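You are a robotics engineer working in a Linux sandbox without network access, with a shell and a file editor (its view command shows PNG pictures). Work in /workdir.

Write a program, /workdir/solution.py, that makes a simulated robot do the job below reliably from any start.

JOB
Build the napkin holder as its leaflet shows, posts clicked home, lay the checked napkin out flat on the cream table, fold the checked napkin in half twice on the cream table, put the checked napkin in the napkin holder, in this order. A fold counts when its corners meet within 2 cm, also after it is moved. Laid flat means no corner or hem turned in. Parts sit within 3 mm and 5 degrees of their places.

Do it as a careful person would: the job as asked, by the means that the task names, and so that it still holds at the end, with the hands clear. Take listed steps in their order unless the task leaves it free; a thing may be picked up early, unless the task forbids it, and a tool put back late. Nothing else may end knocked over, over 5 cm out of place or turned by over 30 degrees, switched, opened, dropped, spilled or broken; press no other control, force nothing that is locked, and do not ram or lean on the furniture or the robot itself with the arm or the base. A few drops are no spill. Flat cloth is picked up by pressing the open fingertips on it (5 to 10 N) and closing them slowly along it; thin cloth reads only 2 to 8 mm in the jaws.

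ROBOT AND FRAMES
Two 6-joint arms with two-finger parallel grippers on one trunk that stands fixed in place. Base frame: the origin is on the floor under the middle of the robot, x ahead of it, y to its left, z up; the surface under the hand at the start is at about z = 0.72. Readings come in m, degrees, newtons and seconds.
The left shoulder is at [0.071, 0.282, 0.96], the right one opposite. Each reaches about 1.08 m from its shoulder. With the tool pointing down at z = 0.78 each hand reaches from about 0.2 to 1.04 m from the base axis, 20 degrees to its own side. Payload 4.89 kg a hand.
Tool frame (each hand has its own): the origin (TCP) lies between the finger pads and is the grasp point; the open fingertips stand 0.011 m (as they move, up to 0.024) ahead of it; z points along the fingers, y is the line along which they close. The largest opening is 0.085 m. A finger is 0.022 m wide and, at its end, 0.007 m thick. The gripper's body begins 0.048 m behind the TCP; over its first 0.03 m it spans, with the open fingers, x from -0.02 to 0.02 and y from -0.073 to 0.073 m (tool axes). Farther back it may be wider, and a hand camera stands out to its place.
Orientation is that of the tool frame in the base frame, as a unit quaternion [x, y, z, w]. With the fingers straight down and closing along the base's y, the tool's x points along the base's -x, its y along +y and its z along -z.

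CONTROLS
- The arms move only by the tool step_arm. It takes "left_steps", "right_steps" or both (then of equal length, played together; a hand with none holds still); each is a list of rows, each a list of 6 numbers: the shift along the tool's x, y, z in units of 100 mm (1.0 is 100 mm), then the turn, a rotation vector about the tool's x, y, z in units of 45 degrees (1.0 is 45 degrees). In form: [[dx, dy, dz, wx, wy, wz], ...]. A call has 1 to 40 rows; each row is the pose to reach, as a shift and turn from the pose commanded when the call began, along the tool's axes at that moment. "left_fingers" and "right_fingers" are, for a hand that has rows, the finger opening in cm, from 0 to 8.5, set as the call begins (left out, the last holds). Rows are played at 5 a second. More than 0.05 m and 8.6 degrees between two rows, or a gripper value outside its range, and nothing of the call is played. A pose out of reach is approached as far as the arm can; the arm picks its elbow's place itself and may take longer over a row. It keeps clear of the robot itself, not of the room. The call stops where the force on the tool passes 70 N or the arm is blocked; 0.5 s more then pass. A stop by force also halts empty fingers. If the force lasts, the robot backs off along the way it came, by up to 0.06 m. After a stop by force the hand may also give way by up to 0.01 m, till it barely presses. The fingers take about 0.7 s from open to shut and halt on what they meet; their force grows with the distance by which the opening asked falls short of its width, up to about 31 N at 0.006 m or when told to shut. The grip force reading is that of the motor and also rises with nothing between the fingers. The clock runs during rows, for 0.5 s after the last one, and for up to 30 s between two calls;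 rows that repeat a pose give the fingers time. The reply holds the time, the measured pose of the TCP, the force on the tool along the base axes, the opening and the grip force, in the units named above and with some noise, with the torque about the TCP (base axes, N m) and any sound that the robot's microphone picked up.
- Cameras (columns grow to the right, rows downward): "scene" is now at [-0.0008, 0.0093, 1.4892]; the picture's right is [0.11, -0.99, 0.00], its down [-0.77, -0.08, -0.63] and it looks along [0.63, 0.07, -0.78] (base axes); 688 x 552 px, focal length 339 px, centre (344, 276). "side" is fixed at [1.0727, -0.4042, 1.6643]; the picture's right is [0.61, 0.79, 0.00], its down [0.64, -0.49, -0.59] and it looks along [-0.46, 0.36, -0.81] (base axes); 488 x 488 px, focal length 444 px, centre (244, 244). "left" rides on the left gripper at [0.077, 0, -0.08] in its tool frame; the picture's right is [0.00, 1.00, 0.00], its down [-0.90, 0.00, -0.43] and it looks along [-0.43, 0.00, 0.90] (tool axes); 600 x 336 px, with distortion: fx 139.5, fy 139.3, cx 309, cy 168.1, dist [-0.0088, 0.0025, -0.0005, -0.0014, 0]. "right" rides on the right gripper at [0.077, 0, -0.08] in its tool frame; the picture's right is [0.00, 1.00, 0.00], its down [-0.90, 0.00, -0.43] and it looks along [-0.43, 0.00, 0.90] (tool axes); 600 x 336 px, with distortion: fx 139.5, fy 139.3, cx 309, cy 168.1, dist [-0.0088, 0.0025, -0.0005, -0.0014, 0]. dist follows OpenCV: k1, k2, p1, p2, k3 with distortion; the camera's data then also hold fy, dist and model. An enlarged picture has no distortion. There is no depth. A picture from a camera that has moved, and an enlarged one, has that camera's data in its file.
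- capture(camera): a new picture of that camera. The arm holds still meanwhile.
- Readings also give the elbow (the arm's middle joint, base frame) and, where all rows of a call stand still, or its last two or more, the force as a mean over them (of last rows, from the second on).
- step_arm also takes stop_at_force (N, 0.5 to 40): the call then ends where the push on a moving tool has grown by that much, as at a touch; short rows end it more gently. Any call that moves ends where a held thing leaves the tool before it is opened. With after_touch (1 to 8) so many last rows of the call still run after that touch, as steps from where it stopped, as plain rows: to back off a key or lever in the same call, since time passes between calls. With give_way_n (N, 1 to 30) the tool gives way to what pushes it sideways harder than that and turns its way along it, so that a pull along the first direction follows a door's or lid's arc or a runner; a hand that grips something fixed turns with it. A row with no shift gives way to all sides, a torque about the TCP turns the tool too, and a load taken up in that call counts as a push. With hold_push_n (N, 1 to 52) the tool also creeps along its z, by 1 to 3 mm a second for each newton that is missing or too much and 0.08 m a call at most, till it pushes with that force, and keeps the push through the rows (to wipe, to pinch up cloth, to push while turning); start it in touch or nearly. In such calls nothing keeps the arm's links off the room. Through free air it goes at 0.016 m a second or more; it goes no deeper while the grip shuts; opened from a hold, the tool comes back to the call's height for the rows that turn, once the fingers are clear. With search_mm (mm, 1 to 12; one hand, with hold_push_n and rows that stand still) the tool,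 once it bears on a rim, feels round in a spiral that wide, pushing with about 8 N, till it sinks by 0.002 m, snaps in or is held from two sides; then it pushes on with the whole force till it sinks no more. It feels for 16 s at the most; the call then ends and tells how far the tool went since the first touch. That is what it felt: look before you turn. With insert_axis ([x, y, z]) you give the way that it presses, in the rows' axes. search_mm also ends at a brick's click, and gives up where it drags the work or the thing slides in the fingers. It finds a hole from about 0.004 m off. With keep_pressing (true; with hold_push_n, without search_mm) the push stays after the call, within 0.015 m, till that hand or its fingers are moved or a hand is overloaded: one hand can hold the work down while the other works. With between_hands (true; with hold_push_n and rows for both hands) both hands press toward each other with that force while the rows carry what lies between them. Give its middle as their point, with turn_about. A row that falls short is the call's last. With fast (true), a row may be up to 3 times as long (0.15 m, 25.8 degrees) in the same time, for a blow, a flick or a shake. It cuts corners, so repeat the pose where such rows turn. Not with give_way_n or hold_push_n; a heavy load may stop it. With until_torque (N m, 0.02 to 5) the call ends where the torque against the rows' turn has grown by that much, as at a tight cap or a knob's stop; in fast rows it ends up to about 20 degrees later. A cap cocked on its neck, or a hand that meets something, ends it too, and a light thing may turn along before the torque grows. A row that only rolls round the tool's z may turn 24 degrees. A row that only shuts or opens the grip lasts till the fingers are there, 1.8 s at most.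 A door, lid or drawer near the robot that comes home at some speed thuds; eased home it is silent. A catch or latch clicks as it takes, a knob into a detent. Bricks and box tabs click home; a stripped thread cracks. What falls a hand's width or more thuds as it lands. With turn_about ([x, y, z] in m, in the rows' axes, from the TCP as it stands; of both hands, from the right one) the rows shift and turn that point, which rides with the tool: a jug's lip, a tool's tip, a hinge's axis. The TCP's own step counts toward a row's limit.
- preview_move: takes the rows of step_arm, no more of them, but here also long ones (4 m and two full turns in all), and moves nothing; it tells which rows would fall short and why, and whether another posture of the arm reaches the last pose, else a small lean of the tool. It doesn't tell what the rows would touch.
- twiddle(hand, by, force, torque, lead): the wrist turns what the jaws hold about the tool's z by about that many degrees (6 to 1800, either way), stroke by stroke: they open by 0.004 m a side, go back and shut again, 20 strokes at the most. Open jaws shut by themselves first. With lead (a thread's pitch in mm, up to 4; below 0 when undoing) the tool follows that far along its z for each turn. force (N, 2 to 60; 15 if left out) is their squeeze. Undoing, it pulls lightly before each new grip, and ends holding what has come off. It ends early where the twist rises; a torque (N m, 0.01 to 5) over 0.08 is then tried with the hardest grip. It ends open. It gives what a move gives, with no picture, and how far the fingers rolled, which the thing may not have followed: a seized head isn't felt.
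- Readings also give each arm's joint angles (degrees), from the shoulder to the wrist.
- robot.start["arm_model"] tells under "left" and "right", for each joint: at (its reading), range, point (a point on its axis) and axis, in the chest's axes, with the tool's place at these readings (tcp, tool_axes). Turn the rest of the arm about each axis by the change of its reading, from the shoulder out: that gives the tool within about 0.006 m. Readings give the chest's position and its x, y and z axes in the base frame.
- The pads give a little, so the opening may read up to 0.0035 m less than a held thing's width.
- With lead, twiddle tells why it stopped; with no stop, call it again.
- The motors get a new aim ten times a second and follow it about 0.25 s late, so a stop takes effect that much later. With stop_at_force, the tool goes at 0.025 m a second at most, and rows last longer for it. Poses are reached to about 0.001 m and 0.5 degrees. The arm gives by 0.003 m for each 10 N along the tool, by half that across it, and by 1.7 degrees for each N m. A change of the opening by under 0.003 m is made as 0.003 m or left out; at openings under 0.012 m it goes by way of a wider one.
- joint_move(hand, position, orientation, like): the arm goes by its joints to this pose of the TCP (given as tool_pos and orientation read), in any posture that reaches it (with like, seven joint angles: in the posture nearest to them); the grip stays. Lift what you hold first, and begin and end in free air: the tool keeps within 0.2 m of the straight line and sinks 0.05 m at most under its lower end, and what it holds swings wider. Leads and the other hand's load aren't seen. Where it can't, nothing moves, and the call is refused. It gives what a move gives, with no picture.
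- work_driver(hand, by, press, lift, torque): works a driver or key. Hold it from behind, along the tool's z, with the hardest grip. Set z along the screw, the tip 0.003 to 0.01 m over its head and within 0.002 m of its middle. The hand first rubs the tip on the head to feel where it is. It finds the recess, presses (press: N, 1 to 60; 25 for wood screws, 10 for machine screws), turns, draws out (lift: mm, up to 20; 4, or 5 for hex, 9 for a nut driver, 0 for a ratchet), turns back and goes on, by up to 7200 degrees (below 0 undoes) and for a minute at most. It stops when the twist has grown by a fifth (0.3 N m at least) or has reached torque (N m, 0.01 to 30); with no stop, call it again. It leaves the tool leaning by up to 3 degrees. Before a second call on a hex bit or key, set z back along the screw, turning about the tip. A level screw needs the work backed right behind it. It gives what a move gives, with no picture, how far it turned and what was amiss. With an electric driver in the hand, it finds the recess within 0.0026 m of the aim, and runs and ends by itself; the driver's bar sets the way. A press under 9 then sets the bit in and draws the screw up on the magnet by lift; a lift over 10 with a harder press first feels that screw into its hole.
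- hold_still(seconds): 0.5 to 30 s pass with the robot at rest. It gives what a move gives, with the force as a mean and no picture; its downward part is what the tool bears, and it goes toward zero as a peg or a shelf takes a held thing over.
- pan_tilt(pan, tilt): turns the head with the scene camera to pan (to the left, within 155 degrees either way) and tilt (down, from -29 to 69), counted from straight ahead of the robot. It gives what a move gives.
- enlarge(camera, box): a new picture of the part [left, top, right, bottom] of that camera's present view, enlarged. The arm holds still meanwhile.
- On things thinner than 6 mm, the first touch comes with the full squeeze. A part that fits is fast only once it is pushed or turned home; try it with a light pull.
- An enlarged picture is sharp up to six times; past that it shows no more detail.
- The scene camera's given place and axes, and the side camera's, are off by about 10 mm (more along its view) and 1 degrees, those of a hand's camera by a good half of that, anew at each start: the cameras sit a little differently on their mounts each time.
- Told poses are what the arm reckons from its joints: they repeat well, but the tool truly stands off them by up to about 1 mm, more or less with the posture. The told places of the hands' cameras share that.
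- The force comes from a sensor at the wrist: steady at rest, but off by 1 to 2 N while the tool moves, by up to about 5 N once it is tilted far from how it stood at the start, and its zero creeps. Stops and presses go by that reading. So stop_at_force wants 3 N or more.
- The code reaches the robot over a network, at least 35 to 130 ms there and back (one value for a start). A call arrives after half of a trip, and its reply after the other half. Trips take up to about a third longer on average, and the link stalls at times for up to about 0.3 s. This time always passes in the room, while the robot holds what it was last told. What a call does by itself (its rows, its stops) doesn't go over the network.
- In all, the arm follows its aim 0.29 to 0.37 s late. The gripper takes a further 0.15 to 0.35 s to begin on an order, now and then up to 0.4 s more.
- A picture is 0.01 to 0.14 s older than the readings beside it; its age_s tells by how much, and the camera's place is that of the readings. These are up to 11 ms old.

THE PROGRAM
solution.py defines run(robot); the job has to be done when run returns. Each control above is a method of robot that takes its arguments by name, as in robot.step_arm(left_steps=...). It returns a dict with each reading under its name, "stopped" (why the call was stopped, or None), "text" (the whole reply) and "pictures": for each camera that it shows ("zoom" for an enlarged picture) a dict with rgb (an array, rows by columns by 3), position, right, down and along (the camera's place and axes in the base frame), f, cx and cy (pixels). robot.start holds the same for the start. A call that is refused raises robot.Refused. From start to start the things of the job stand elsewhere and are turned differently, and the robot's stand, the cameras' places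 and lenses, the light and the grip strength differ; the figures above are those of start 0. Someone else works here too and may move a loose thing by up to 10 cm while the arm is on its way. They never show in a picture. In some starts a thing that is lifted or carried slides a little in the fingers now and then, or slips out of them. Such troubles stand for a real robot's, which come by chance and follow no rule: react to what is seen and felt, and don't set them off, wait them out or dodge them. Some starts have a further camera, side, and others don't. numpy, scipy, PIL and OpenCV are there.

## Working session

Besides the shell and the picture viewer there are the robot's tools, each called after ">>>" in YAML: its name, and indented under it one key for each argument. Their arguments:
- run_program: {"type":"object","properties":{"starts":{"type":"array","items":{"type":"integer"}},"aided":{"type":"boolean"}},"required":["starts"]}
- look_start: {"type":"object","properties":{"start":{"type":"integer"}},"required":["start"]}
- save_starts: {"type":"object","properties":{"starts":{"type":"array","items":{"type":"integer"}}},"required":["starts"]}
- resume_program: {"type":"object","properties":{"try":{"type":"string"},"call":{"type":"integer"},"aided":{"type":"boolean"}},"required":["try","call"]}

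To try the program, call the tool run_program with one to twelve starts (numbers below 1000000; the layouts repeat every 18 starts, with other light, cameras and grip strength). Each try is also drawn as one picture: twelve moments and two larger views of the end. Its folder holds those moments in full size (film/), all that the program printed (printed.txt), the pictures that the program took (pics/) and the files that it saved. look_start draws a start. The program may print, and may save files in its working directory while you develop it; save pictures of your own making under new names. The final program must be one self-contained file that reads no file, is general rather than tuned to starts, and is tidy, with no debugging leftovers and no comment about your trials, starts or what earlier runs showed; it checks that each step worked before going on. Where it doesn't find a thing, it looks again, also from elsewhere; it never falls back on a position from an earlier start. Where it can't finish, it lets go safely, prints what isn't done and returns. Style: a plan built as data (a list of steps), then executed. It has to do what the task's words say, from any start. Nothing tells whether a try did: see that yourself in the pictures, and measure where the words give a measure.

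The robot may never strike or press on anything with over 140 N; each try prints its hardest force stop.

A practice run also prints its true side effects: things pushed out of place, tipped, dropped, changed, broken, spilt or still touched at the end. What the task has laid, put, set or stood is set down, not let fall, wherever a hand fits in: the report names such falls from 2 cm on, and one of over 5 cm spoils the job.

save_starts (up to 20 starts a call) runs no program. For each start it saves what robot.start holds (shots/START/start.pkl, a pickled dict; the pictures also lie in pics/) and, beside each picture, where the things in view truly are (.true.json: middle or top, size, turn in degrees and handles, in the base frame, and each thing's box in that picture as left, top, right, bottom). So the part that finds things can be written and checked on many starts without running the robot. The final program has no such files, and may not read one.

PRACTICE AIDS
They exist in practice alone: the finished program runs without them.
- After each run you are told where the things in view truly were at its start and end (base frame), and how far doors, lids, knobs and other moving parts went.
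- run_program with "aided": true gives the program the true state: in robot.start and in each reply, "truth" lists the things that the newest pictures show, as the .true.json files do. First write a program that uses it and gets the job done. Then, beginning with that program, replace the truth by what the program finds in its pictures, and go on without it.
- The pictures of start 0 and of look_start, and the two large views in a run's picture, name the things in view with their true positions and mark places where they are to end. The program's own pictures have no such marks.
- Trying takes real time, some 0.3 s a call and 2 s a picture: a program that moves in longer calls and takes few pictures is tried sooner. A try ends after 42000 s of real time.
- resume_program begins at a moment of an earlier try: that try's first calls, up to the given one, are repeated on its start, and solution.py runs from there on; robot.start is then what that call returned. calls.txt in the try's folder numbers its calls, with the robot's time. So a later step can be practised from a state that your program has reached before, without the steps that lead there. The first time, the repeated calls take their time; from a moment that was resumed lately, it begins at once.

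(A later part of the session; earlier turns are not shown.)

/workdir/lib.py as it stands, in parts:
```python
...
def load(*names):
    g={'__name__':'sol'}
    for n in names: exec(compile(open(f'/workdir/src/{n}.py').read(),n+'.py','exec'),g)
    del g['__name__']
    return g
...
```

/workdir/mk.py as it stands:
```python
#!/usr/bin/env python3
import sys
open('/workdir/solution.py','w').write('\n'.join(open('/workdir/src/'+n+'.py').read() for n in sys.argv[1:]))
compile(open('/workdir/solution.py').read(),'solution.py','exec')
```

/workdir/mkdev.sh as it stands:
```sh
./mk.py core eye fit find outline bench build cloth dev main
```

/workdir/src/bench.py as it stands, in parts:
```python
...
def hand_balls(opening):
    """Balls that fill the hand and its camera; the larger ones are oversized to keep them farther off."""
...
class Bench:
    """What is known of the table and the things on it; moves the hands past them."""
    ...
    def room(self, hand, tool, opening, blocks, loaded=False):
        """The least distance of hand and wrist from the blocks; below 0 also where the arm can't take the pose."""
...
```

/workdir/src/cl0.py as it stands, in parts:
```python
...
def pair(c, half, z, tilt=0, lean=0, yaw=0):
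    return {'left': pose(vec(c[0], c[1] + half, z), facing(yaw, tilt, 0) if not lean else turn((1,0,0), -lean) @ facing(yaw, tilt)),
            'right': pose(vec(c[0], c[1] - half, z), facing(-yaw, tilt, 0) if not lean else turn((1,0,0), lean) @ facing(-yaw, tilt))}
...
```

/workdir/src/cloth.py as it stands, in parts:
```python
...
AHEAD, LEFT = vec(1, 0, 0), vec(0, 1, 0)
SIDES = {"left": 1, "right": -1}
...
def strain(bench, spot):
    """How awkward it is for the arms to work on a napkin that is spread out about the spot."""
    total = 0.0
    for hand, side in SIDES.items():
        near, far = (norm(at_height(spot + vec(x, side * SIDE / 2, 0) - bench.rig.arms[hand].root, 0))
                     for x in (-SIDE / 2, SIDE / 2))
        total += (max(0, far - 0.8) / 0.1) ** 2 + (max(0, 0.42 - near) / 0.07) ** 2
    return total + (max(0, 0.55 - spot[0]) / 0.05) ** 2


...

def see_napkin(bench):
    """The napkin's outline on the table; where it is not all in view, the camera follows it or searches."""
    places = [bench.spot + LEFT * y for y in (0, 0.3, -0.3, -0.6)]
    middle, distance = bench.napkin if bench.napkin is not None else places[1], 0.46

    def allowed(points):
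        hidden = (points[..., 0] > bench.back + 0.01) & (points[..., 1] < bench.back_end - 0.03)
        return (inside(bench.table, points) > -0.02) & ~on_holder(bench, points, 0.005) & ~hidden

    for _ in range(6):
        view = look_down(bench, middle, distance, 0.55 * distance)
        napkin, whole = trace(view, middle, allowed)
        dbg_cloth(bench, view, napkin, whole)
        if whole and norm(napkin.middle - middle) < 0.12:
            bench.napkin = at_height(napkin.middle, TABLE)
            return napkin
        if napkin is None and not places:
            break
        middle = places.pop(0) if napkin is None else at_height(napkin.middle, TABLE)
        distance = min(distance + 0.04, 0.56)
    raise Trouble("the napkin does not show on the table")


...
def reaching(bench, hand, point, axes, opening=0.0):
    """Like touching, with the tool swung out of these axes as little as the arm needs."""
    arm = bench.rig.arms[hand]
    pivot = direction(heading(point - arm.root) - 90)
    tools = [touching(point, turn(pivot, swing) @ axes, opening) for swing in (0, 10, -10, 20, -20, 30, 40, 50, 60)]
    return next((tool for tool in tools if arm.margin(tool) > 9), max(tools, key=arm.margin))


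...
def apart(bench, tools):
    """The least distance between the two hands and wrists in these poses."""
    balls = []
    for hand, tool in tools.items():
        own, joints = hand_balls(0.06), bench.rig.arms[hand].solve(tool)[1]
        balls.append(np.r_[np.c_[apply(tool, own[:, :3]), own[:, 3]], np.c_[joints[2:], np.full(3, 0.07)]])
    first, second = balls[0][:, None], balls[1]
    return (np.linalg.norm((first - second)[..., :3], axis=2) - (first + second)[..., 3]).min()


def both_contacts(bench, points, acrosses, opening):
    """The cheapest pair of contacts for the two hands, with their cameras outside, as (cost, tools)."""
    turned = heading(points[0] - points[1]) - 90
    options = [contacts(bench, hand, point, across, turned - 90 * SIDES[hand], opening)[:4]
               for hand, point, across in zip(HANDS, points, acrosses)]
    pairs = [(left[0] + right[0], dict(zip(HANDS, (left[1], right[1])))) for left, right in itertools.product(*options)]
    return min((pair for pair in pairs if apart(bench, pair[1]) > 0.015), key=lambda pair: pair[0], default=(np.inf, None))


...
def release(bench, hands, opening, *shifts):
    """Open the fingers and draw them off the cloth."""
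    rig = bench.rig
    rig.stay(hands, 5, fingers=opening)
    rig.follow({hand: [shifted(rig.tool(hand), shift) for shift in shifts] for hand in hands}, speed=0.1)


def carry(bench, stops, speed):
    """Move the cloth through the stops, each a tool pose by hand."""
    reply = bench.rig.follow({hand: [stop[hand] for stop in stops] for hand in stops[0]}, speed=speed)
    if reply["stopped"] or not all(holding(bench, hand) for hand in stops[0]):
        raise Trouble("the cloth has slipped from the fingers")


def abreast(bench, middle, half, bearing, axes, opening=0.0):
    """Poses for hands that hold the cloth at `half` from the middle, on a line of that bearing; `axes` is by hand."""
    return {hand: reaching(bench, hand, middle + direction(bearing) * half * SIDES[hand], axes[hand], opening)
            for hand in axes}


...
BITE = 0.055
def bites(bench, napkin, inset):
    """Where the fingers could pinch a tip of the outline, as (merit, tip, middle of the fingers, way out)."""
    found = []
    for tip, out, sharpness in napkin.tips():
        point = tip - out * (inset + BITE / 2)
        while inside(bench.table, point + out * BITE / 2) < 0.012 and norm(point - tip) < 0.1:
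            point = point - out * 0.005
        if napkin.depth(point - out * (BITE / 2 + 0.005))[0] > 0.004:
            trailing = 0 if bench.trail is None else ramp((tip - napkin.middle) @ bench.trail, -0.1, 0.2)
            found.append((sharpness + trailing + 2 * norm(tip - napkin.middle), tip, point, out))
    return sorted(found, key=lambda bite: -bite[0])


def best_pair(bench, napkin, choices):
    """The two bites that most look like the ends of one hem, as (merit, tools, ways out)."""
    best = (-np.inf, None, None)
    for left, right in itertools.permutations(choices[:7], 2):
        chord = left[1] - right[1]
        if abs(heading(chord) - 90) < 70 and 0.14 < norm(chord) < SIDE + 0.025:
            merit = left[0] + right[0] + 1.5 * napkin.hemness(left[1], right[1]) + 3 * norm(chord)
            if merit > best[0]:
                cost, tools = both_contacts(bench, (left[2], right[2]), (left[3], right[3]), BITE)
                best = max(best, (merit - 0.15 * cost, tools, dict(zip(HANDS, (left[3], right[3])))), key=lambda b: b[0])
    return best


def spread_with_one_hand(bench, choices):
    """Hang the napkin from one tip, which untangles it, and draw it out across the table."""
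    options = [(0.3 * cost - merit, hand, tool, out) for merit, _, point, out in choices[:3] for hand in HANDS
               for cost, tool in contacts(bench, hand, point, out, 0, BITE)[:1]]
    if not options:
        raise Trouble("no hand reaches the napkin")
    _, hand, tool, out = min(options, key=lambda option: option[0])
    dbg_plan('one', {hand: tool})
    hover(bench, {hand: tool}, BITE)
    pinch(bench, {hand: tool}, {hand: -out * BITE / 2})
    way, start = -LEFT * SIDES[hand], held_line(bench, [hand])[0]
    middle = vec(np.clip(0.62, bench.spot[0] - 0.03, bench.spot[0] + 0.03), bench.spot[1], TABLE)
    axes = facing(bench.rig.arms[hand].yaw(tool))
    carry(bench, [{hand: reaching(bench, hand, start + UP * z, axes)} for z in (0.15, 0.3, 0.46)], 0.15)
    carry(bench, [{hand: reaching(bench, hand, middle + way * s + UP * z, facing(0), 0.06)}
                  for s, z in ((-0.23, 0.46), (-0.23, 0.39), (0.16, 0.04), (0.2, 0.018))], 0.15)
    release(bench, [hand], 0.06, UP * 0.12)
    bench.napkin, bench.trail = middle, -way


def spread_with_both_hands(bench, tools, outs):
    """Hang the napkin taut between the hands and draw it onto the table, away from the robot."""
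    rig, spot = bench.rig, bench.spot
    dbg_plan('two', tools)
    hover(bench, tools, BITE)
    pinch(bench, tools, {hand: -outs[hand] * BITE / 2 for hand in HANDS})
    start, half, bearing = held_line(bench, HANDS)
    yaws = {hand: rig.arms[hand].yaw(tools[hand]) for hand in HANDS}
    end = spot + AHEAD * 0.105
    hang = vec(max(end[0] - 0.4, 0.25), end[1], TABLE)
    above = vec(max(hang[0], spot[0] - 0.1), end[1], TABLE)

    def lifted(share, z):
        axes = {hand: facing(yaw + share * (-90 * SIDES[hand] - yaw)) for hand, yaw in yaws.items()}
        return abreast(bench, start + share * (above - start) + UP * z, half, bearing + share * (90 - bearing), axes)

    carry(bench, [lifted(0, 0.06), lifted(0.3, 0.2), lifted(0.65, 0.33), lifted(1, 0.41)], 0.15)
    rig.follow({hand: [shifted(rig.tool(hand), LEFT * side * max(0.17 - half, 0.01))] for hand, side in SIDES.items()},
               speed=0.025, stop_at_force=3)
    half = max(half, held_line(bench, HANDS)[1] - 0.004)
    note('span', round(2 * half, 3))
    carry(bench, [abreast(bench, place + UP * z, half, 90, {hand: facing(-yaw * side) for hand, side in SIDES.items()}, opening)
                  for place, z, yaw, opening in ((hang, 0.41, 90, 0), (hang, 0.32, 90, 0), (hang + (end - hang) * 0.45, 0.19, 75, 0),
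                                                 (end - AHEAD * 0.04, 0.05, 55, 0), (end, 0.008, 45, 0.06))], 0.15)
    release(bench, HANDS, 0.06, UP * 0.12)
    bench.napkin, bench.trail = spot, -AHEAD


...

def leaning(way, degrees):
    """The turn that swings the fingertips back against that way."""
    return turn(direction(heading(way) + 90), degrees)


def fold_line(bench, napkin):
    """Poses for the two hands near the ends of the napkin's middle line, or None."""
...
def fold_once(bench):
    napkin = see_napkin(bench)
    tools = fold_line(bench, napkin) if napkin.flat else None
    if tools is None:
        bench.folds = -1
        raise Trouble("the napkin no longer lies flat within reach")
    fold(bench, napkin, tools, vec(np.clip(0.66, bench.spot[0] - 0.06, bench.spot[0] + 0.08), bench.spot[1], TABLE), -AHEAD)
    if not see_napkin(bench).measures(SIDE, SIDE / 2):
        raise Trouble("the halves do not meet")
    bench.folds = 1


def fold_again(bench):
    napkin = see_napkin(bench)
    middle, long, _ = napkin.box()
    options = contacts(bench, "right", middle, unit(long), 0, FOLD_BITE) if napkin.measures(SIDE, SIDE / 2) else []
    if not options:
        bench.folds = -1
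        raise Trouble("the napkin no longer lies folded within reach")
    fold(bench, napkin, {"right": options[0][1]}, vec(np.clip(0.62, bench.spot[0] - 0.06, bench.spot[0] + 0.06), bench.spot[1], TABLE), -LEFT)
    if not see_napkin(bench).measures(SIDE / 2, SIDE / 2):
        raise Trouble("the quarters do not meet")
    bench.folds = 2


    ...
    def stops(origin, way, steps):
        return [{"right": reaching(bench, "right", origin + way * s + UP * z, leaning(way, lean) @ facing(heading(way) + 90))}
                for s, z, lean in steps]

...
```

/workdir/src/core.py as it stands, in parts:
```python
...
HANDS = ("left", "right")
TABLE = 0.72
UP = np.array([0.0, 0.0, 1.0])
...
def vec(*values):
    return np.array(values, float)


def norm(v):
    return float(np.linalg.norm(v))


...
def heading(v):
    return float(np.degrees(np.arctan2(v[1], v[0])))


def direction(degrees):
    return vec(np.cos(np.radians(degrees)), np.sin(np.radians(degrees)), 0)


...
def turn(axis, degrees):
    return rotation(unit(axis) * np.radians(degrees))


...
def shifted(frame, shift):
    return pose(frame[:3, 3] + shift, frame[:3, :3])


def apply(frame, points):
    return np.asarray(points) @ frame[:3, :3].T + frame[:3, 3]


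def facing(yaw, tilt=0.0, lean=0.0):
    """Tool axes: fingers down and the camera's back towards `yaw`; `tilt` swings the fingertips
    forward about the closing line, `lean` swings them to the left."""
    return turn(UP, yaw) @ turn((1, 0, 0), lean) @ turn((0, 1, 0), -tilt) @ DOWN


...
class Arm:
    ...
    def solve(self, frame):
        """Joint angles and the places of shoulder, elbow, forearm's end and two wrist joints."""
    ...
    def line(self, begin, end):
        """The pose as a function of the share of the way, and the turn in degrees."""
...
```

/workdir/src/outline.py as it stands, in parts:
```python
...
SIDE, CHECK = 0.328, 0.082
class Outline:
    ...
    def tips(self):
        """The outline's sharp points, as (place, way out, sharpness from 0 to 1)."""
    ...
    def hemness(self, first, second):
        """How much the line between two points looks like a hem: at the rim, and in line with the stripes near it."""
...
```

```bash
cd /workdir; python3 - <<'E'
p='/workdir/src/cloth.py'; s=open(p).read()
s=s.replace('''    pairs = [(left[0] + right[0], dict(zip(HANDS, (left[1], right[1])))) for left, right in itertools.product(*options)]
    return min((pair for pair in pairs if apart(bench, pair[1]) > 0.015), key=lambda pair: pair[0], default=(np.inf, None))
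''','''    for left, right in sorted(itertools.product(*options), key=lambda pair: pair[0][0] + pair[1][0]):
        tools = dict(zip(HANDS, (left[1], right[1])))
        if all(apart(bench, {hand: shifted(tools[hand], -across * drag) for hand, across in zip(HANDS, acrosses)}) > 0.012
               for drag in (0, opening / 2)):
            return left[0] + right[0], tools
    return np.inf, None
''')
s=s.replace("np.full(3, 0.07)]])","np.full(3, 0.065)]])")
s=s.replace('''    return {hand: reaching(bench, hand, middle + direction(bearing) * half * SIDES[hand], axes[hand], opening)
            for hand in axes}
''','''    flare = (len(axes) - 1) * max(0, 0.095 - half) * 330
    return {hand: reaching(bench, hand, middle + direction(bearing) * half * SIDES[hand],
                           leaning(direction(bearing), flare * SIDES[hand]) @ axes[hand], opening) for hand in axes}
''')
lean='''def leaning(way, degrees):
    """The turn that swings the fingertips back against that way."""
    return turn(direction(heading(way) + 90), degrees)


'''
s=s.replace(lean,'').replace('def abreast(',lean+'def abreast(')
s=s.replace('''    for tip, out, sharpness in napkin.tips():
        point = tip - out * (inset + BITE / 2)
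''','''    for (tip, out, sharpness), skew in itertools.product(napkin.tips(), (0, 30, -30)):
        point = tip - out * inset
        out = turn(UP, skew) @ out
        point = point - out * BITE / 2
''')
s=s.replace("found.append((sharpness + trailing + 2 * norm(tip - napkin.middle), tip, point, out))","found.append((sharpness + trailing + 2 * norm(tip - napkin.middle) - abs(skew) / 150, tip, point, out))")
a=s.index("    best = (-np.inf, None, None)"); b=s.index("def spread_with_one_hand")
s=s[:a]+'''    pairs, best, hemness = [], (-np.inf, None, None), {}
    for left, right in itertools.permutations(choices[:18], 2):
        chord, key = left[1] - right[1], (*left[1], *right[1])
        if abs(heading(chord) - 90) < 70 and 0.13 < norm(chord) < SIDE + 0.025:
            hemness[key] = hemness.get(key) or napkin.hemness(left[1], right[1])
            pairs.append((left[0] + right[0] + 1.5 * hemness[key] + 3 * norm(chord), left, right))
    for merit, left, right in sorted(pairs, key=lambda pair: -pair[0]):
        if merit > best[0]:
            cost, tools = both_contacts(bench, (left[2], right[2]), (left[3], right[3]), BITE)
            best = max(best, (merit - 0.15 * cost, tools, dict(zip(HANDS, (left[3], right[3])))), key=lambda b: b[0])
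    return best


'''+s[b:]
s=s.replace("    middle = vec(np.clip(0.62, bench.spot[0] - 0.03, bench.spot[0] + 0.03), bench.spot[1], TABLE)\n","    middle = handy(bench, 0.04)\n")
s=s.replace("vec(np.clip(0.66, bench.spot[0] - 0.06, bench.spot[0] + 0.08), bench.spot[1], TABLE)","handy(bench, 0.06) + AHEAD * 0.02")
s=s.replace("vec(np.clip(0.62, bench.spot[0] - 0.06, bench.spot[0] + 0.06), bench.spot[1], TABLE)","handy(bench, 0.06)")
s=s.replace('''def see_napkin(bench):''','''def handy(bench, leeway):
    """The place, within the leeway of the spot, where something smaller than the whole napkin is best reached."""
    return bench.spot + AHEAD * np.clip(min(0.63, bench.back - 0.1) - bench.spot[0], -leeway, leeway)


def see_napkin(bench):''')
a=s.index("    carry(bench, [abreast(bench, place + UP * z, half, 90, {hand: facing(-yaw"); b=s.index("    release(bench, HANDS, 0.06, UP * 0.12)")
s=s[:a]+'''    way = ((0, 0.41, 90), (0, 0.32, 90), (0.25, 0.25, 85), (0.5, 0.175, 75), (0.7, 0.115, 65), (0.9, 0.05, 55), (1, 0.008, 45))
    carry(bench, [abreast(bench, hang + share * (end - hang) + UP * z, half, 90,
                          {hand: facing(-yaw * side) for hand, side in SIDES.items()}, 0.06 * share) for share, z, yaw in way], 0.15)
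'''+s[b:]
open(p,'w').write(s)
E
python3 mock.py 9 | cut -c1-400; grep ">>" tmp/mock/log.txt | cut -c1-200 | head -20; python3 mock.py 7 13 2 | cut -c1-400
```

```text
9 (0.49, 0.145) fold the napkin in half: no free way for the right hand spot [0.55 0.43] holder y 0.02 t 174 cpu 4 1 [('spread_with_both_hands', 'apart', np.float64(0.004))]
   >> pic 1 map
   >> pic 2 map
   >> pic 3 map
   >> room [0.55  0.435 0.72 ] run 0.41000000000000003 shift 0.12000000000000005 back 0.637 0.22500000000000006 holder [0.49  0.145 0.732]
   >> cloth 4 #11 a=0.205 box=0.168x0.130  
   >> one [('l', [0.454, 0.501], -25, 0)]
   >> pinch [0.002]
   >> cloth 5 #22 a=0.582 box=0.260x0.240  
   >> two [('l', [0.567, 0.565], -10, 0), ('r', [0.405, 0.461], 111, 40)]
   >> pinch [0.002, 0.002]
   >> span 0.226
   >> cloth 6 #38 a=0.966 box=0.324x0.324 gap=0.037 sq=1  
   >> sweep [('l', [0.656, 0.546], -41, 0)]
   >> sweep [('l', [0.668, 0.559], -41, 0)]
   >> sweep [('l', [0.424, 0.551], 46, 0)]
   >> sweep [('l', [0.431, 0.312], -39, 0)]
   >> sweep [('l', [0.673, 0.316], 46, 15)]
   >> cloth 7 #70 a=0.976 box=0.325x0.324 gap=0.006 sq=1  
   >> cloth 8 #72 a=0.977 box=0.324x0.324 gap=0.006 sq=1  
   >> fold [('l', [0.545, 0.569], -88, 0), ('r', [0.555, 0.301], 92, 0)]
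7 (0.44, -0.105) ok spot [0.57 0.19] holder y -0.22 t 248 cpu 5 5 [('spread_with_both_hands', 'apart', np.float64(0.0))]
13 (0.89, 0.045) ok spot [0.83 0.05] holder y -0.36 t 284 cpu 5 2 [('spread_with_both_hands', 'left', [0.93, 0.16, 0.85], 0)]
2 (0.84, 0.045) ok spot [0.78 0.05] holder y -0.36 t 269 cpu 5 0 []
```

```bash
cd /workdir; cat > tmp/t.py <<'E'
import sys; sys.argv=['x','9']
src=open('/workdir/mock.py').read().replace("ORIG={}","""ORIG={}
_p=Bench.passable
def pp(self,hand,stops,blocks):
    ok=_p(self,hand,stops,blocks)
    if not ok:
        for a,b in zip(stops,stops[1:]):
            f,_=self.rig.arms[hand].line(a,b)
            print(hand,a[:3,3].round(2),b[:3,3].round(2),[round(self.room(hand,f(k/10),.06,blocks),2) for k in range(11)])
    return ok
Bench.passable=pp""")
exec(src)
E
python3 tmp/t.py | tail -12 | cut -c1-200
```

```text
right [ 0.33 -0.75  1.08] [0.34 0.42 0.89] [0.25, 0.18, 0.14, 0.14, 0.14, 0.14, 0.13, 0.13, 0.08, 0.0, -0.0]
right [0.44 0.3  0.85] [ 0.33 -0.75  1.08] [-0.05, 0.01, 0.07, 0.07, 0.07, 0.07, 0.08, 0.09, 0.13, 0.18, 0.25]
right [0.44 0.3  0.85] [ 0.49 -0.16  0.88] [-0.05, -0.03, 0.02, 0.06, 0.06, 0.07, 0.09, 0.08, 0.08, 0.08, 0.09]
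right [ 0.49 -0.16  0.88] [ 0.33 -0.75  1.08] [0.09, 0.14, 0.18, 0.17, 0.15, 0.14, 0.14, 0.16, 0.18, 0.21, 0.25]
right [0.44 0.3  0.92] [ 0.33 -0.75  1.08] [-0.05, 0.01, 0.08, 0.08, 0.09, 0.1, 0.1, 0.11, 0.14, 0.18, 0.25]
right [0.44 0.3  0.92] [ 0.49 -0.16  0.97] [-0.05, -0.03, 0.02, 0.07, 0.12, 0.15, 0.16, 0.17, 0.16, 0.17, 0.18]
right [ 0.49 -0.16  0.97] [ 0.33 -0.75  1.08] [0.18, 0.21, 0.22, 0.2, 0.18, 0.17, 0.17, 0.18, 0.19, 0.22, 0.25]
right [0.44 0.3  1.05] [ 0.33 -0.75  1.08] [-0.05, 0.01, 0.12, 0.14, 0.14, 0.15, 0.15, 0.15, 0.15, 0.19, 0.25]
right [0.44 0.3  1.05] [ 0.49 -0.16  1.1 ] [-0.05, -0.03, 0.02, 0.07, 0.12, 0.16, 0.21, 0.26, 0.28, 0.28, 0.28]
right [ 0.49 -0.16  1.1 ] [ 0.33 -0.75  1.08] [0.28, 0.29, 0.27, 0.26, 0.24, 0.22, 0.21, 0.2, 0.21, 0.23, 0.25]
9 (0.49, 0.145) fold the napkin in half: no free way for the right hand spot [0.55 0.43] holder y 0.02 t 174 cpu 4 1 [('spread_with_both_hands', 'apart', np.float64(0.004))]
```

```bash
cd /workdir; python3 - <<'E'
import json,numpy as np
c=json.load(open('shots/7/pics/000_scene.json'))
print({k:v for k,v in c.items() if k in('position','f','cx','cy')})
def bp(u,v,z):
    d=np.array(c['right'])*(u-c['cx'])/c['f']+np.array(c['down'])*(v-c['cy'])/c['f']+np.array(c['along']); p=np.array(c['position']); return p+d*(z-p[2])/d[2]
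for z in(.72,.76,.7975):
    print(z,[bp(u/.8,v/.8,z).round(3).tolist() for u,v in((200,275),(350,263),(30,418),(498,362),(272,365),(425,305))])
E
```

```text
{'position': [-0.0167, -0.0071, 1.4726], 'f': 298.5, 'cx': 344.0, 'cy': 276.0}
0.72 [[0.195, 0.211, 0.72], [0.185, -0.272, 0.72], [-0.123, 0.618, 0.72], [-0.128, -0.605, 0.72], [-0.072, 0.007, 0.72], [0.035, -0.464, 0.72]]
0.76 [[0.184, 0.199, 0.76], [0.174, -0.258, 0.76], [-0.118, 0.585, 0.76], [-0.122, -0.573, 0.76], [-0.069, 0.007, 0.76], [0.032, -0.439, 0.76]]
0.7975 [[0.173, 0.188, 0.798], [0.164, -0.244, 0.798], [-0.112, 0.554, 0.798], [-0.116, -0.543, 0.798], [-0.066, 0.006, 0.798], [0.03, -0.417, 0.798]]
```

```bash
cd /workdir; python3 - <<'E'
p='/workdir/src/cloth.py'; s=open(p).read()
s=s.replace("    return total + (max(0, 0.55 - spot[0]) / 0.05) ** 2\n","    return total + (max(0, 0.52 - spot[0]) / 0.06) ** 2 + (max(0, abs(spot[1]) - 0.12) / 0.1) ** 2\n")
s=s.replace("max(end[0] - 0.4, 0.25)","max(end[0] - 0.4, 0.22)")
s=s.replace('''        own, joints = hand_balls(0.06), bench.rig.arms[hand].solve(tool)[1]
        balls.append(np.r_[np.c_[apply(tool, own[:, :3]), own[:, 3]], np.c_[joints[2:], np.full(3, 0.065)]])
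''','''        own, joints = hand_balls(0.06), bench.rig.arms[hand].solve(tool)[1]
        links = np.linspace(joints[:-1], joints[1:], 5).reshape(-1, 3)
        balls.append(np.r_[np.c_[apply(tool, own[:, :3]), own[:, 3]], np.c_[links, np.full(len(links), 0.065)]])
''').replace("between the two hands and wrists in","between the two hands and arms in")
open(p,'w').write(s)
E
python3 mock.py 9 16 7 4 0 | cut -c1-400
```

```text
9 (0.49, 0.145) ok spot [0.46 0.15] holder y -0.26 t 247 cpu 5 3 [('spread_with_both_hands', 'apart', np.float64(-0.007))]
16 (0.54, -0.005) ok spot [0.51 0.01] holder y -0.4 t 247 cpu 5 0 []
7 (0.44, -0.105) ok spot [0.57 0.19] holder y -0.22 t 248 cpu 5 5 [('spread_with_both_hands', 'apart', np.float64(0.0))]
4 (0.59, -0.355) ok spot [0.6  0.06] holder y -0.36 t 260 cpu 5 0 []
0 (0.67, 0.046) ok spot [0.61 0.11] holder y -0.3 t 248 cpu 5 2 [('spread_with_both_hands', 'apart', np.float64(-0.003))]
```

```bash
cd /workdir; ./mkdev.sh
```

```text
(no output)
```

>>> run_program:
  starts: [22,18,31,25,27,20,28,32]
  aided: true

```text
start 22: the program ran to its end; ended at 2048 s after 923 calls; force stops 0; side effects: none; picture: runs/032_start22/film.png
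truly, at the start (base frame, m): oak slat middle [0.427, -0.317, 0.736], turned -87.0 degrees; oak slat middle [0.388, -0.315, 0.736], turned -93.0 degrees; oak slat middle [0.605, -0.526, 0.736], turned 5.0 degrees; oak slat middle [0.613, -0.565, 0.736], turned 0.0 degrees; grooved post middle [0.5, -0.647, 0.735], turned 38.0 degrees; grooved post middle [0.418, -0.613, 0.735], turned -121.0 degrees; grooved post middle [0.614, -0.704, 0.735], turned 95.0 degrees; grooved post middle [0.608, -0.634, 0.735], turned 73.0 degrees; checked napkin middle [0.578, 0.047, 0.739], its own corners [[0.524, 0.048, 0.728], [0.571, -0.053, 0.723], [0.582, 0.127, 0.744], [0.543, 0.164, 0.721]], 19% lying open; cream table top [0.685, -0.67, 0.72], turned -90.0 degrees; napkin holder top [0.59, -0.355, 0.732], turned -90.0 degrees; napkin holder middle [0.59, -0.355, 0.73], turned -90.0 degrees
truly, at the end (base frame, m): oak slat middle [0.59, -0.465, 0.76], turned 0.0 degrees; oak slat middle [0.591, -0.244, 0.76], turned 0.0 degrees; oak slat middle [0.48, -0.354, 0.76], turned 90.0 degrees; oak slat middle [0.701, -0.355, 0.76], turned 90.0 degrees; grooved post middle [0.7, -0.245, 0.756], turned -180.0 degrees; grooved post middle [0.48, -0.465, 0.756], turned -88.0 degrees; grooved post middle [0.48, -0.245, 0.756], turned 1.0 degrees; grooved post middle [0.7, -0.465, 0.756], turned -89.0 degrees; checked napkin middle [0.605, 0.052, 0.724], its own corners [[0.467, -0.114, 0.733], [0.439, 0.194, 0.722], [0.733, 0.117, 0.729], [0.686, -0.043, 0.721]], 75% lying open; cream table top [0.685, -0.67, 0.72], turned -90.0 degrees; napkin holder top [0.59, -0.355, 0.732], turned -90.0 degrees
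slide the right slat in: the right hand did not get there: stopped in row 12 (right hand): the held thing left the tool; the commanded pose is now the measured one
lay the napkin out flat: the napkin does not come flat
lay the napkin out flat: the napkin does not come flat
Not done: lay the napkin out flat; fold the napkin in half; fold the napkin in half again; put the napkin in the holder; take the hands away

start 18: the program ran to its end; ended at 340 s after 216 calls; force stops 0; side effects: none; picture: runs/032_start18/film.png
truly, at the start (base frame, m): oak slat middle [0.523, 0.045, 0.736], turned -90.0 degrees; oak slat middle [0.489, 0.169, 0.736], turned 90.0 degrees; oak slat middle [0.637, -0.116, 0.736], turned 5.0 degrees; oak slat middle [0.701, -0.163, 0.736], turned 0.0 degrees; grooved post middle [0.59, -0.237, 0.735], turned -113.0 degrees; grooved post middle [0.461, -0.015, 0.735], turned 156.0 degrees; grooved post middle [0.803, -0.245, 0.735], turned -52.0 degrees; grooved post middle [0.522, -0.323, 0.735], turned 99.0 degrees; checked napkin middle [0.646, 0.419, 0.742], its own corners [[0.589, 0.449, 0.721], [0.632, 0.322, 0.725], [0.679, 0.314, 0.747], [0.668, 0.551, 0.721]], 24% lying open; cream table top [0.785, -0.27, 0.72], turned -90.0 degrees; napkin holder top [0.671, 0.046, 0.732], turned 89.0 degrees; napkin holder middle [0.671, 0.046, 0.73], turned 89.0 degrees; napkin holder leaflet middle [0.974, -0.224, 0.853], turned -97.0 degrees
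truly, at the end (base frame, m): oak slat middle [0.523, 0.045, 0.736], turned -90.0 degrees; oak slat middle [0.673, 0.155, 0.76], turned -1.0 degrees; oak slat middle [0.668, -0.066, 0.76], turned -1.0 degrees; oak slat middle [0.561, 0.047, 0.76], turned -91.0 degrees; grooved post middle [0.559, -0.063, 0.756], turned -2.0 degrees; grooved post middle [0.783, 0.152, 0.756], turned -92.0 degrees; grooved post middle [0.778, -0.067, 0.756], turned -91.0 degrees; grooved post middle [0.563, 0.157, 0.756], turned 178.0 degrees; checked napkin middle [0.646, 0.419, 0.742], its own corners [[0.589, 0.449, 0.721], [0.632, 0.322, 0.725], [0.679, 0.314, 0.747], [0.668, 0.551, 0.721]], 24% lying open; cream table top [0.785, -0.27, 0.72], turned -90.0 degrees; napkin holder top [0.671, 0.045, 0.732], turned 89.0 degrees; brass hinge middle [0.572, 0.86, 0.769], turned -90.0 degrees; napkin holder middle [0.671, 0.045, 0.73], turned 89.0 degrees; brass hinge middle [0.572, 0.94, 0.769], turned -90.0 degrees
slide the far slat in: no part is in sight that a hand could bring there
slide the far slat in: no part is in sight that a hand could bring there
slide the far slat in: no part is in sight that a hand could bring there
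slide the far slat in: no part is in sight that a hand could bring there
slide the far slat in: no part is in sight that a hand could bring there
Not done: slide the far slat in; make room for the napkin; lay the napkin out flat; fold the napkin in half; fold the napkin in half again; put the napkin in the holder; take the hands away

start 31: the program ran to its end; ended at 57 s after 40 calls; force stops 0; side effects: none; picture: runs/032_start31/film.png
truly, at the start (base frame, m): oak slat middle [0.737, 0.072, 0.736], turned -90.0 degrees; oak slat middle [0.691, 0.088, 0.736], turned -86.0 degrees; oak slat middle [0.927, -0.212, 0.736], turned -176.0 degrees; oak slat middle [0.916, -0.137, 0.736], turned 167.0 degrees; grooved post middle [0.754, -0.136, 0.744], turned -85.0 degrees; grooved post middle [0.742, -0.278, 0.735], turned -118.0 degrees; grooved post middle [0.748, -0.334, 0.735], turned 35.0 degrees; grooved post middle [0.674, -0.138, 0.735], turned 145.0 degrees; checked napkin middle [0.894, 0.387, 0.741], its own corners [[0.839, 0.386, 0.723], [0.945, 0.301, 0.722], [0.872, 0.421, 0.758], [0.827, 0.497, 0.721]], 17% lying open; cream table top [0.985, -0.27, 0.72], turned -90.0 degrees; napkin holder top [0.89, 0.045, 0.732], turned -90.0 degrees
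truly, at the end (base frame, m): oak slat middle [0.737, 0.072, 0.736], turned -90.0 degrees; oak slat middle [0.691, 0.088, 0.736], turned -86.0 degrees; oak slat middle [0.927, -0.212, 0.736], turned -176.0 degrees; oak slat middle [0.916, -0.137, 0.736], turned 167.0 degrees; grooved post middle [0.754, -0.136, 0.744], turned -85.0 degrees; grooved post middle [0.742, -0.278, 0.735], turned -118.0 degrees; grooved post middle [0.748, -0.334, 0.735], turned 35.0 degrees; grooved post middle [0.674, -0.138, 0.735], turned 145.0 degrees; checked napkin middle [0.894, 0.387, 0.741], its own corners [[0.839, 0.386, 0.723], [0.945, 0.301, 0.722], [0.872, 0.421, 0.758], [0.827, 0.497, 0.721]], 17% lying open; cream table top [0.985, -0.27, 0.72], turned -90.0 degrees; napkin holder top [0.89, 0.045, 0.732], turned -90.0 degrees
find the base and its parts: the base does not show
find the base and its parts: the base does not show
find the base and its parts: the base does not show
Not done: find the base and its parts; click the far left post home; click the far right post home; click the near left post home; click the near right post home; slide the left slat in; slide the right slat in; slide the near slat in; slide the far slat in; make room for the napkin; lay the napkin out flat; fold the napkin in half; fold the napkin in half again; put the napkin in the holder; take the hands away

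start 25: the program ran to its end; ended at 1021 s after 491 calls; force stops 2, the hardest at 90 N; side effects: none; picture: runs/032_start25/film.png
truly, at the start (base frame, m): oak slat middle [0.28, -0.111, 0.736], turned -94.0 degrees; oak slat middle [0.234, -0.118, 0.736], turned 96.0 degrees; oak slat middle [0.431, -0.274, 0.736], turned -1.0 degrees; oak slat middle [0.463, -0.315, 0.736], turned 0.0 degrees; grooved post middle [0.349, -0.465, 0.735], turned 113.0 degrees; grooved post middle [0.281, -0.339, 0.735], turned -110.0 degrees; grooved post middle [0.453, -0.394, 0.735], turned -45.0 degrees; grooved post middle [0.252, -0.271, 0.735], turned 173.0 degrees; checked napkin middle [0.447, 0.315, 0.741], its own corners [[0.399, 0.328, 0.722], [0.473, 0.229, 0.721], [0.461, 0.373, 0.746], [0.404, 0.431, 0.722]], 21% lying open; cream table top [0.535, -0.42, 0.72], turned -90.0 degrees; napkin holder top [0.44, -0.105, 0.732], turned -90.0 degrees; napkin holder leaflet middle [0.684, -0.355, 0.853], turned -91.0 degrees; napkin holder middle [0.44, -0.105, 0.73], turned -90.0 degrees
truly, at the end (base frame, m): oak slat middle [0.437, -0.249, 0.76], turned -180.0 degrees; oak slat middle [0.437, -0.47, 0.76], turned -180.0 degrees; oak slat middle [0.327, -0.36, 0.76], turned -90.0 degrees; oak slat middle [0.546, -0.358, 0.76], turned 90.0 degrees; grooved post middle [0.548, -0.469, 0.756], turned -180.0 degrees; grooved post middle [0.326, -0.25, 0.756], turned 1.0 degrees; grooved post middle [0.546, -0.249, 0.756], turned -179.0 degrees; grooved post middle [0.328, -0.47, 0.756], turned 90.0 degrees; checked napkin middle [0.713, 0.102, 0.722], its own corners [[0.599, -0.089, 0.733], [0.577, 0.211, 0.721], [0.785, 0.29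, 0.738], [0.826, 0.013, 0.727]], 85% lying open; cream table top [0.535, -0.42, 0.72], turned -90.0 degrees; napkin holder top [0.437, -0.36, 0.732], turned -90.0 degrees; child t-shirt middle [0.457, -0.85, 0.742], its own corners (two of the hem, then the upper outer ends) [[0.407, -0.873, 0.723], [0.461, -0.844, 0.722], [0.49, -0.912, 0.721], [0.413, -0.735, 0.722]], the middle of its top edge [0.502, -0.815, 0.722], 22% lying open; napkin holder leaflet middle [0.684, -0.355, 0.853], turned -91.0 degrees
lay the napkin out flat: the left hand did not get there: stopped in row 4 (left hand): the force on the tool passed its limit at 79 N (the readings are from after the stop); the commanded pose is now the measured one
lay the napkin out flat: the left hand did not get there: stopped in row 4 (left hand): the force on the tool passed its limit at 90 N (the readings are from after the stop); the commanded pose is now the measured one
Not done: lay the napkin out flat; fold the napkin in half; fold the napkin in half again; put the napkin in the holder; take the hands away

start 27: the program ran to its end; ended at 2823 s after 1345 calls; force stops 26, the hardest at 96 N; side effects: none; picture: runs/032_start27/film.png
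truly, at the start (base frame, m): oak slat middle [0.331, 0.16, 0.736], turned 90.0 degrees; oak slat middle [0.282, 0.166, 0.736], turned -102.0 degrees; oak slat middle [0.518, -0.016, 0.736], turned 4.0 degrees; oak slat middle [0.513, -0.129, 0.736], turned 29.0 degrees; grooved post middle [0.407, -0.273, 0.735], turned 31.0 degrees; grooved post middle [0.356, -0.192, 0.735], turned -154.0 degrees; grooved post middle [0.325, -0.008, 0.735], turned -26.0 degrees; grooved post middle [0.323, -0.083, 0.735], turned 136.0 degrees; checked napkin middle [0.484, 0.549, 0.739], its own corners [[0.437, 0.563, 0.731], [0.495, 0.455, 0.724], [0.521, 0.632, 0.739], [0.471, 0.677, 0.721]], 17% lying open; cream table top [0.585, -0.17, 0.72], turned -90.0 degrees; napkin holder top [0.49, 0.145, 0.732], turned -90.0 degrees; napkin holder leaflet middle [0.784, -0.056, 0.853], turned -81.0 degrees; napkin holder middle [0.49, 0.145, 0.73], turned -90.0 degrees
truly, at the end (base frame, m): oak slat middle [0.49, -0.411, 0.76], turned -180.0 degrees; oak slat middle [0.488, -0.191, 0.76], turned 0.0 degrees; oak slat middle [0.599, -0.3, 0.76], turned 90.0 degrees; oak slat middle [0.379, -0.301, 0.76], turned -90.0 degrees; grooved post middle [0.599, -0.191, 0.756], turned -180.0 degrees; grooved post middle [0.379, -0.411, 0.756], turned 1.0 degrees; grooved post middle [0.379, -0.191, 0.756], turned 1.0 degrees; grooved post middle [0.599, -0.411, 0.756], turned 91.0 degrees; checked napkin middle [0.708, 0.149, 0.722], its own corners [[0.535, 0.304, 0.727], [0.587, 0.0, 0.738], [0.885, -0.002, 0.721], [0.845, 0.31, 0.721]], 94% lying open; cream table top [0.585, -0.17, 0.72], turned -90.0 degrees; napkin holder top [0.489, -0.301, 0.732], turned -90.0 degrees;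 napkin holder leaflet middle [0.815, -0.266, 0.853], turned -101.0 degrees; child t-shirt middle [0.507, -0.6, 0.742], its own corners (two of the hem, then the upper outer ends) [[0.457, -0.623, 0.723], [0.511, -0.594, 0.722], [0.539, -0.662, 0.721], [0.463, -0.485, 0.722]], the middle of its top edge [0.552, -0.565, 0.722], 22% lying open; folded t-shirt middle [0.43, -0.985, 0.751], turned -89.0 degrees; folded t-shirt middle [0.44, -0.981, 0.73], turned -91.0 degrees; napkin holder middle [0.489, -0.301, 0.73], turned -90.0 degrees
truly, parts that move: left front window handle turns from 0 (shut) to 90 (open) degrees: 0 at the start, 0 to 0 on the way, 0 at the end
lay the napkin out flat: the napkin does not come flat
lay the napkin out flat: the left hand did not get there: stopped in row 3 (left hand): the force on the tool passed its limit at 77 N (the readings are from after the stop); the commanded pose is now the measured one
Not done: lay the napkin out flat; fold the napkin in half; fold the napkin in half again; put the napkin in the holder; take the hands away

start 20: the program ran to its end; ended at 57 s after 40 calls; force stops 0; side effects: none; picture: runs/032_start20/film.png
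truly, at the start (base frame, m): oak slat middle [0.673, 0.056, 0.736], turned -97.0 degrees; oak slat middle [0.618, -0.004, 0.736], turned -94.0 degrees; oak slat middle [0.863, -0.12, 0.736], turned 0.0 degrees; oak slat middle [0.962, -0.247, 0.736], turned 127.0 degrees; grooved post middle [0.741, -0.319, 0.735], turned 112.0 degrees; grooved post middle [0.657, -0.28, 0.735], turned -30.0 degrees; grooved post middle [0.768, -0.171, 0.735], turned 94.0 degrees; grooved post middle [0.853, -0.263, 0.735], turned 158.0 degrees; checked napkin middle [0.893, 0.466, 0.739], its own corners [[0.841, 0.462, 0.738], [0.896, 0.364, 0.723], [0.904, 0.505, 0.756], [0.842, 0.587, 0.721]], 22% lying open; cream table top [0.935, -0.27, 0.72], turned -90.0 degrees; napkin holder top [0.84, 0.045, 0.732], turned -90.0 degrees; napkin holder middle [0.84, 0.045, 0.73], turned -90.0 degrees
truly, at the end (base frame, m): oak slat middle [0.673, 0.056, 0.736], turned -97.0 degrees; oak slat middle [0.618, -0.004, 0.736], turned -94.0 degrees; oak slat middle [0.863, -0.12, 0.736], turned 0.0 degrees; oak slat middle [0.962, -0.247, 0.736], turned 127.0 degrees; grooved post middle [0.741, -0.319, 0.735], turned 112.0 degrees; grooved post middle [0.657, -0.28, 0.735], turned -30.0 degrees; grooved post middle [0.768, -0.171, 0.735], turned 94.0 degrees; grooved post middle [0.853, -0.263, 0.735], turned 158.0 degrees; checked napkin middle [0.893, 0.466, 0.739], its own corners [[0.841, 0.462, 0.738], [0.896, 0.364, 0.723], [0.904, 0.505, 0.756], [0.842, 0.587, 0.721]], 22% lying open; cream table top [0.935, -0.27, 0.72], turned -90.0 degrees; napkin holder top [0.84, 0.045, 0.732], turned -90.0 degrees
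find the base and its parts: the base does not show
find the base and its parts: the base does not show
find the base and its parts: the base does not show
Not done: find the base and its parts; click the far left post home; click the far right post home; click the near left post home; click the near right post home; slide the left slat in; slide the right slat in; slide the near slat in; slide the far slat in; make room for the napkin; lay the napkin out flat; fold the napkin in half; fold the napkin in half again; put the napkin in the holder; take the hands away

start 28: the program ran to its end; ended at 1259 s after 569 calls; force stops 0; side effects: none; picture: runs/032_start28/film.png
truly, at the start (base frame, m): oak slat middle [0.68, -0.293, 0.736], turned -88.0 degrees; oak slat middle [0.626, -0.261, 0.736], turned -96.0 degrees; oak slat middle [0.819, -0.468, 0.736], turned -6.0 degrees; oak slat middle [0.829, -0.65, 0.736], turned -43.0 degrees; grooved post middle [0.691, -0.556, 0.735], turned -12.0 degrees; grooved post middle [0.809, -0.534, 0.735], turned -86.0 degrees; grooved post middle [0.64, -0.457, 0.735], turned 176.0 degrees; grooved post middle [0.655, -0.703, 0.735], turned 157.0 degrees; checked napkin middle [0.83, 0.104, 0.741], its own corners [[0.788, 0.104, 0.735], [0.884, 0.021, 0.722], [0.775, 0.104, 0.765], [0.743, 0.212, 0.721]], 16% lying open; cream table top [0.935, -0.62, 0.72], turned -90.0 degrees; napkin holder top [0.84, -0.305, 0.732], turned -90.0 degrees
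truly, at the end (base frame, m): oak slat middle [0.839, -0.499, 0.76], turned 1.0 degrees; oak slat middle [0.837, -0.278, 0.76], turned 1.0 degrees; oak slat middle [0.948, -0.386, 0.76], turned -89.0 degrees; oak slat middle [0.729, -0.389, 0.76], turned -89.0 degrees; grooved post middle [0.73, -0.5, 0.756], turned -89.0 degrees; grooved post middle [0.95, -0.497, 0.756], turned -179.0 degrees; grooved post middle [0.948, -0.277, 0.756], turned -179.0 degrees; grooved post middle [0.728, -0.28, 0.756], turned 90.0 degrees; checked napkin middle [0.835, -0.389, 0.741], its own corners [[0.904, -0.302, 0.749], [0.853, -0.331, 0.733], [0.902, -0.335, 0.733], [0.889, -0.336, 0.739]], 25% lying open; cream table top [0.935, -0.62, 0.72], turned -90.0 degrees; napkin holder top [0.839, -0.388, 0.732], turned -89.0 degrees
Done. 3417

start 32: the program ran to its end; ended at 2019 s after 938 calls; force stops 0; side effects: none; picture: runs/032_start32/film.png
truly, at the start (base frame, m): oak slat middle [0.44, -0.432, 0.736], turned -89.0 degrees; oak slat middle [0.397, -0.439, 0.736], turned -95.0 degrees; oak slat middle [0.568, -0.67, 0.736], turned -180.0 degrees; oak slat middle [0.652, -0.801, 0.736], turned -26.0 degrees; grooved post middle [0.496, -0.865, 0.735], turned -134.0 degrees; grooved post middle [0.383, -0.745, 0.735], turned 87.0 degrees; grooved post middle [0.414, -0.668, 0.735], turned -66.0 degrees; grooved post middle [0.49, -0.771, 0.735], turned 56.0 degrees; checked napkin middle [0.57, -0.096, 0.745], its own corners [[0.505, -0.086, 0.723], [0.595, -0.186, 0.726], [0.684, -0.106, 0.721], [0.544, 0.03, 0.722]], 24% lying open; cream table top [0.685, -0.77, 0.72], turned -90.0 degrees; napkin holder top [0.59, -0.455, 0.732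], turned -90.0 degrees
truly, at the end (base frame, m): oak slat middle [0.589, -0.565, 0.76], turned 0.0 degrees; oak slat middle [0.591, -0.345, 0.76], turned 0.0 degrees; oak slat middle [0.48, -0.454, 0.76], turned -90.0 degrees; oak slat middle [0.7, -0.455, 0.76], turned 90.0 degrees; grooved post middle [0.7, -0.345, 0.756], turned 89.0 degrees; grooved post middle [0.48, -0.565, 0.756], turned 90.0 degrees; grooved post middle [0.48, -0.345, 0.756], turned 0.0 degrees; grooved post middle [0.7, -0.565, 0.756], turned -180.0 degrees; checked napkin middle [0.583, -0.463, 0.747], its own corners [[0.611, -0.402, 0.742], [0.659, -0.439, 0.741], [0.666, -0.38, 0.733], [0.631, -0.409, 0.733]], 22% lying open; cream table top [0.685, -0.77, 0.72], turned -90.0 degrees; napkin holder top [0.59, -0.455, 0.732], turned -90.0 degrees
fold the napkin in half: the napkin no longer lies flat within reach
fold the napkin in half again: the quarters do not meet
lay the napkin out flat: the napkin does not come flat
Done. 5607
```

```bash
cd /workdir; cat > cl.py <<'E'
#!/usr/bin/env python3
"""cl.py run [from to]: cloth notes"""
import sys,re
n=0;on=False;a=int(sys.argv[2]) if len(sys.argv)>2 else 0;b=int(sys.argv[3]) if len(sys.argv)>3 else 9999;out=''
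for l in open(f'/workdir/runs/{sys.argv[1]}/log.txt'):
    if l.startswith('#'):
        n=int(l[1:].split()[0])
        if on and a<=n<=b and ('limit' in l or 'short' in l or 'left the tool' in l or 'heard' in l or 'blocked' in l): out+=f'\n  !#{n} '+re.split(r"g=[\d.]+",l)[-1].strip()[:110]
        continue
    t=l[6:].strip()
    if 'STEP make' in t: on=True
    if not on or not a<=n<=b or t.startswith(('pic','holder')): continue
    if t.startswith('sweep'): out+=' S'+t[9]
    elif t.startswith(('pinch','span','unmoved','scoop','press')): out+=' '+t
    else: out+='\n'+t
print(out)
E
chmod +x cl.py; ./cl.py 032_start28
```

```text
STEP make room for the napkin 459
room [0.7699 0.0147 0.72  ] run 0.45 shift 0.08999999999999991 back 0.9931699230083826 -0.5852812174336647 holder [ 0.8399 -0.3053  0.732 ] press -0.4 press -0.5
STEP lay the napkin out flat 514
cloth 62 #263 a=0.175 box=0.218x0.108 open=0.16 top=0.776  d=[128, 144, 121, 118, 33, 237] z=[15, 2, 45, 1]
one [('l', [0.81, 0.182], -40, 0)] pinch [0.0029]
cloth 63 #274 a=0.270 box=0.340x0.115 open=0.26 top=0.762  d=[66, 294, 145, 205, 341, 172] z=[1, 1, 1, 4]
two [('l', [0.753, 0.044], -93, 0), ('r', [0.787, -0.031], 84, 28)] pinch [0.0045, 0.0035] span 0.067
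cloth 64 #290 a=0.269 box=0.322x0.120 open=0.26 top=0.779  d=[81, 190, 49, 218, 265, 144] z=[1, 3, 1, 16]
two [('l', [0.923, 0.044], -83, 28), ('r', [0.718, -0.087], 112, 0)] pinch [0.0035, 0.0035] span 0.209
cloth 65 #306 a=0.225 box=0.306x0.116 open=0.22 top=0.76  d=[51, 159, 67, 189, 176, 188] z=[5, 1, 22, 10]
two [('l', [0.871, 0.135], -36, 0), ('r', [0.891, -0.093], 13, 0)] pinch [0.0035, 0.0099] span 0.226
cloth 66 #322 a=0.269 box=0.317x0.119 open=0.26 top=0.762  d=[45, 285, 169, 181, 305, 184] z=[1, 0, 1, 1]
two [('l', [0.867, 0.149], -172, 0), ('r', [0.802, -0.087], 123, 0)] pinch [0.0035, 0.0019] span 0.22
cloth 67 #338 a=0.487 box=0.266x0.263 open=0.46 top=0.765  d=[63, 241, 209, 195, 271, 220] z=[9, 24, 5, 3]
two [('l', [0.861, 0.149], -152, 0), ('r', [0.712, 0.002], 96, 0)] pinch [0.0035, 0.0024] span 0.211
cloth 68 #354 a=0.528 box=0.277x0.265 open=0.49 top=0.759  d=[116, 213, 202, 140, 252, 210] z=[3, 4, 1, 3]
two [('l', [0.761, 0.112], -162, 0), ('r', [0.676, -0.002], 88, 28)] pinch [0.0032, 0.0024] span 0.128
cloth 69 #370 a=0.779 box=0.327x0.316 gap=0.107 sq=1 open=0.73 top=0.755  d=[243, 160, 229, 322, 345, 310] z=[1, 20, 19, 4] Sl Sl Sl Sl Sl Sr
  !#407 stopped in row 3 (right hand): the held thing left the tool; the commanded pose is now the measured one Sr Sr Sr
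  !#425 stopped in row 3 (right hand): the held thing left the tool; the commanded pose is now the measured one Sr Sr Sr
  !#443 stopped in row 2 (right hand): the held thing left the tool; the commanded pose is now the measured one
cloth 70 #446 a=0.730 box=0.322x0.312 gap=0.097 sq=1 open=0.72 top=0.752 CUT d=[240, 170, 230, 321, 362, 294] z=[1, 26, 1, 2]
cloth 71 #448 a=0.774 box=0.339x0.312 gap=0.097 sq=1 open=0.72 top=0.752  d=[240, 170, 230, 321, 362, 294] z=[1, 26, 1, 2]
two [('l', [0.734, 0.26], -120, 0), ('r', [0.788, 0.005], 140, 0)] pinch [0.0019, 0.0019] span 0.239
cloth 72 #464 a=0.964 box=0.334x0.332 gap=0.051 sq=1 open=0.9 top=0.749  d=[249, 320, 278, 213, 375, 366] z=[29, 23, 1, 9] Sl Sl Sl Sr Sr Sr
cloth 73 #504 a=1.013 box=0.336x0.332 gap=0.028 sq=1 open=0.95 top=0.743  d=[323, 326, 297, 312, 470, 417] z=[9, 18, 1, 22] Sr
cloth 74 #514 a=1.032 box=0.338x0.337 gap=0.003 sq=1 open=0.97 top=0.738  d=[323, 326, 329, 329, 469, 456] z=[9, 18, 1, 1]
STEP fold the napkin in half 3070
cloth 75 #517 a=1.020 box=0.336x0.334 gap=0.005 sq=1 open=0.97 top=0.738  d=[323, 326, 329, 329, 469, 456] z=[9, 18, 1, 1]
fold [('l', [0.794, 0.124], -87, 0), ('r', [0.805, -0.143], 93, 0)] unmoved 0 48 pinch [0.0048, 0.0019]
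cloth 76 #533 a=0.498 box=0.344x0.165 open=0.47 top=0.742  d=[61, 302, 3, 332, 334, 300] z=[1, 1, 4, 3]
STEP fold the napkin in half again 3197
cloth 77 #535 a=0.501 box=0.342x0.166 open=0.47 top=0.742  d=[61, 302, 3, 332, 334, 300] z=[1, 1, 4, 3]
fold [('r', [0.735, 0.019], 0, 0)] unmoved 0 62 pinch [0.0032]
cloth 78 #549 a=0.249 box=0.179x0.167 open=0.25 top=0.76  d=[52, 47, 9, 36, 43, 46] z=[40, 1, 0, 8]
STEP put the napkin in the holder 3291
cloth 80 #555 a=0.248 box=0.178x0.168 open=0.25 top=0.76  d=[52, 47, 9, 36, 43, 46] z=[40, 1, 0, 8] unmoved 8 58 scoop 0.0 0.0024
cloth 81 #568 a=0.245 box=0.179x0.171 open=0.25 top=0.77  d=[61, 49, 14, 38, 37, 37] z=[29, 13, 13, 19]
STEP take the hands away 3414
```

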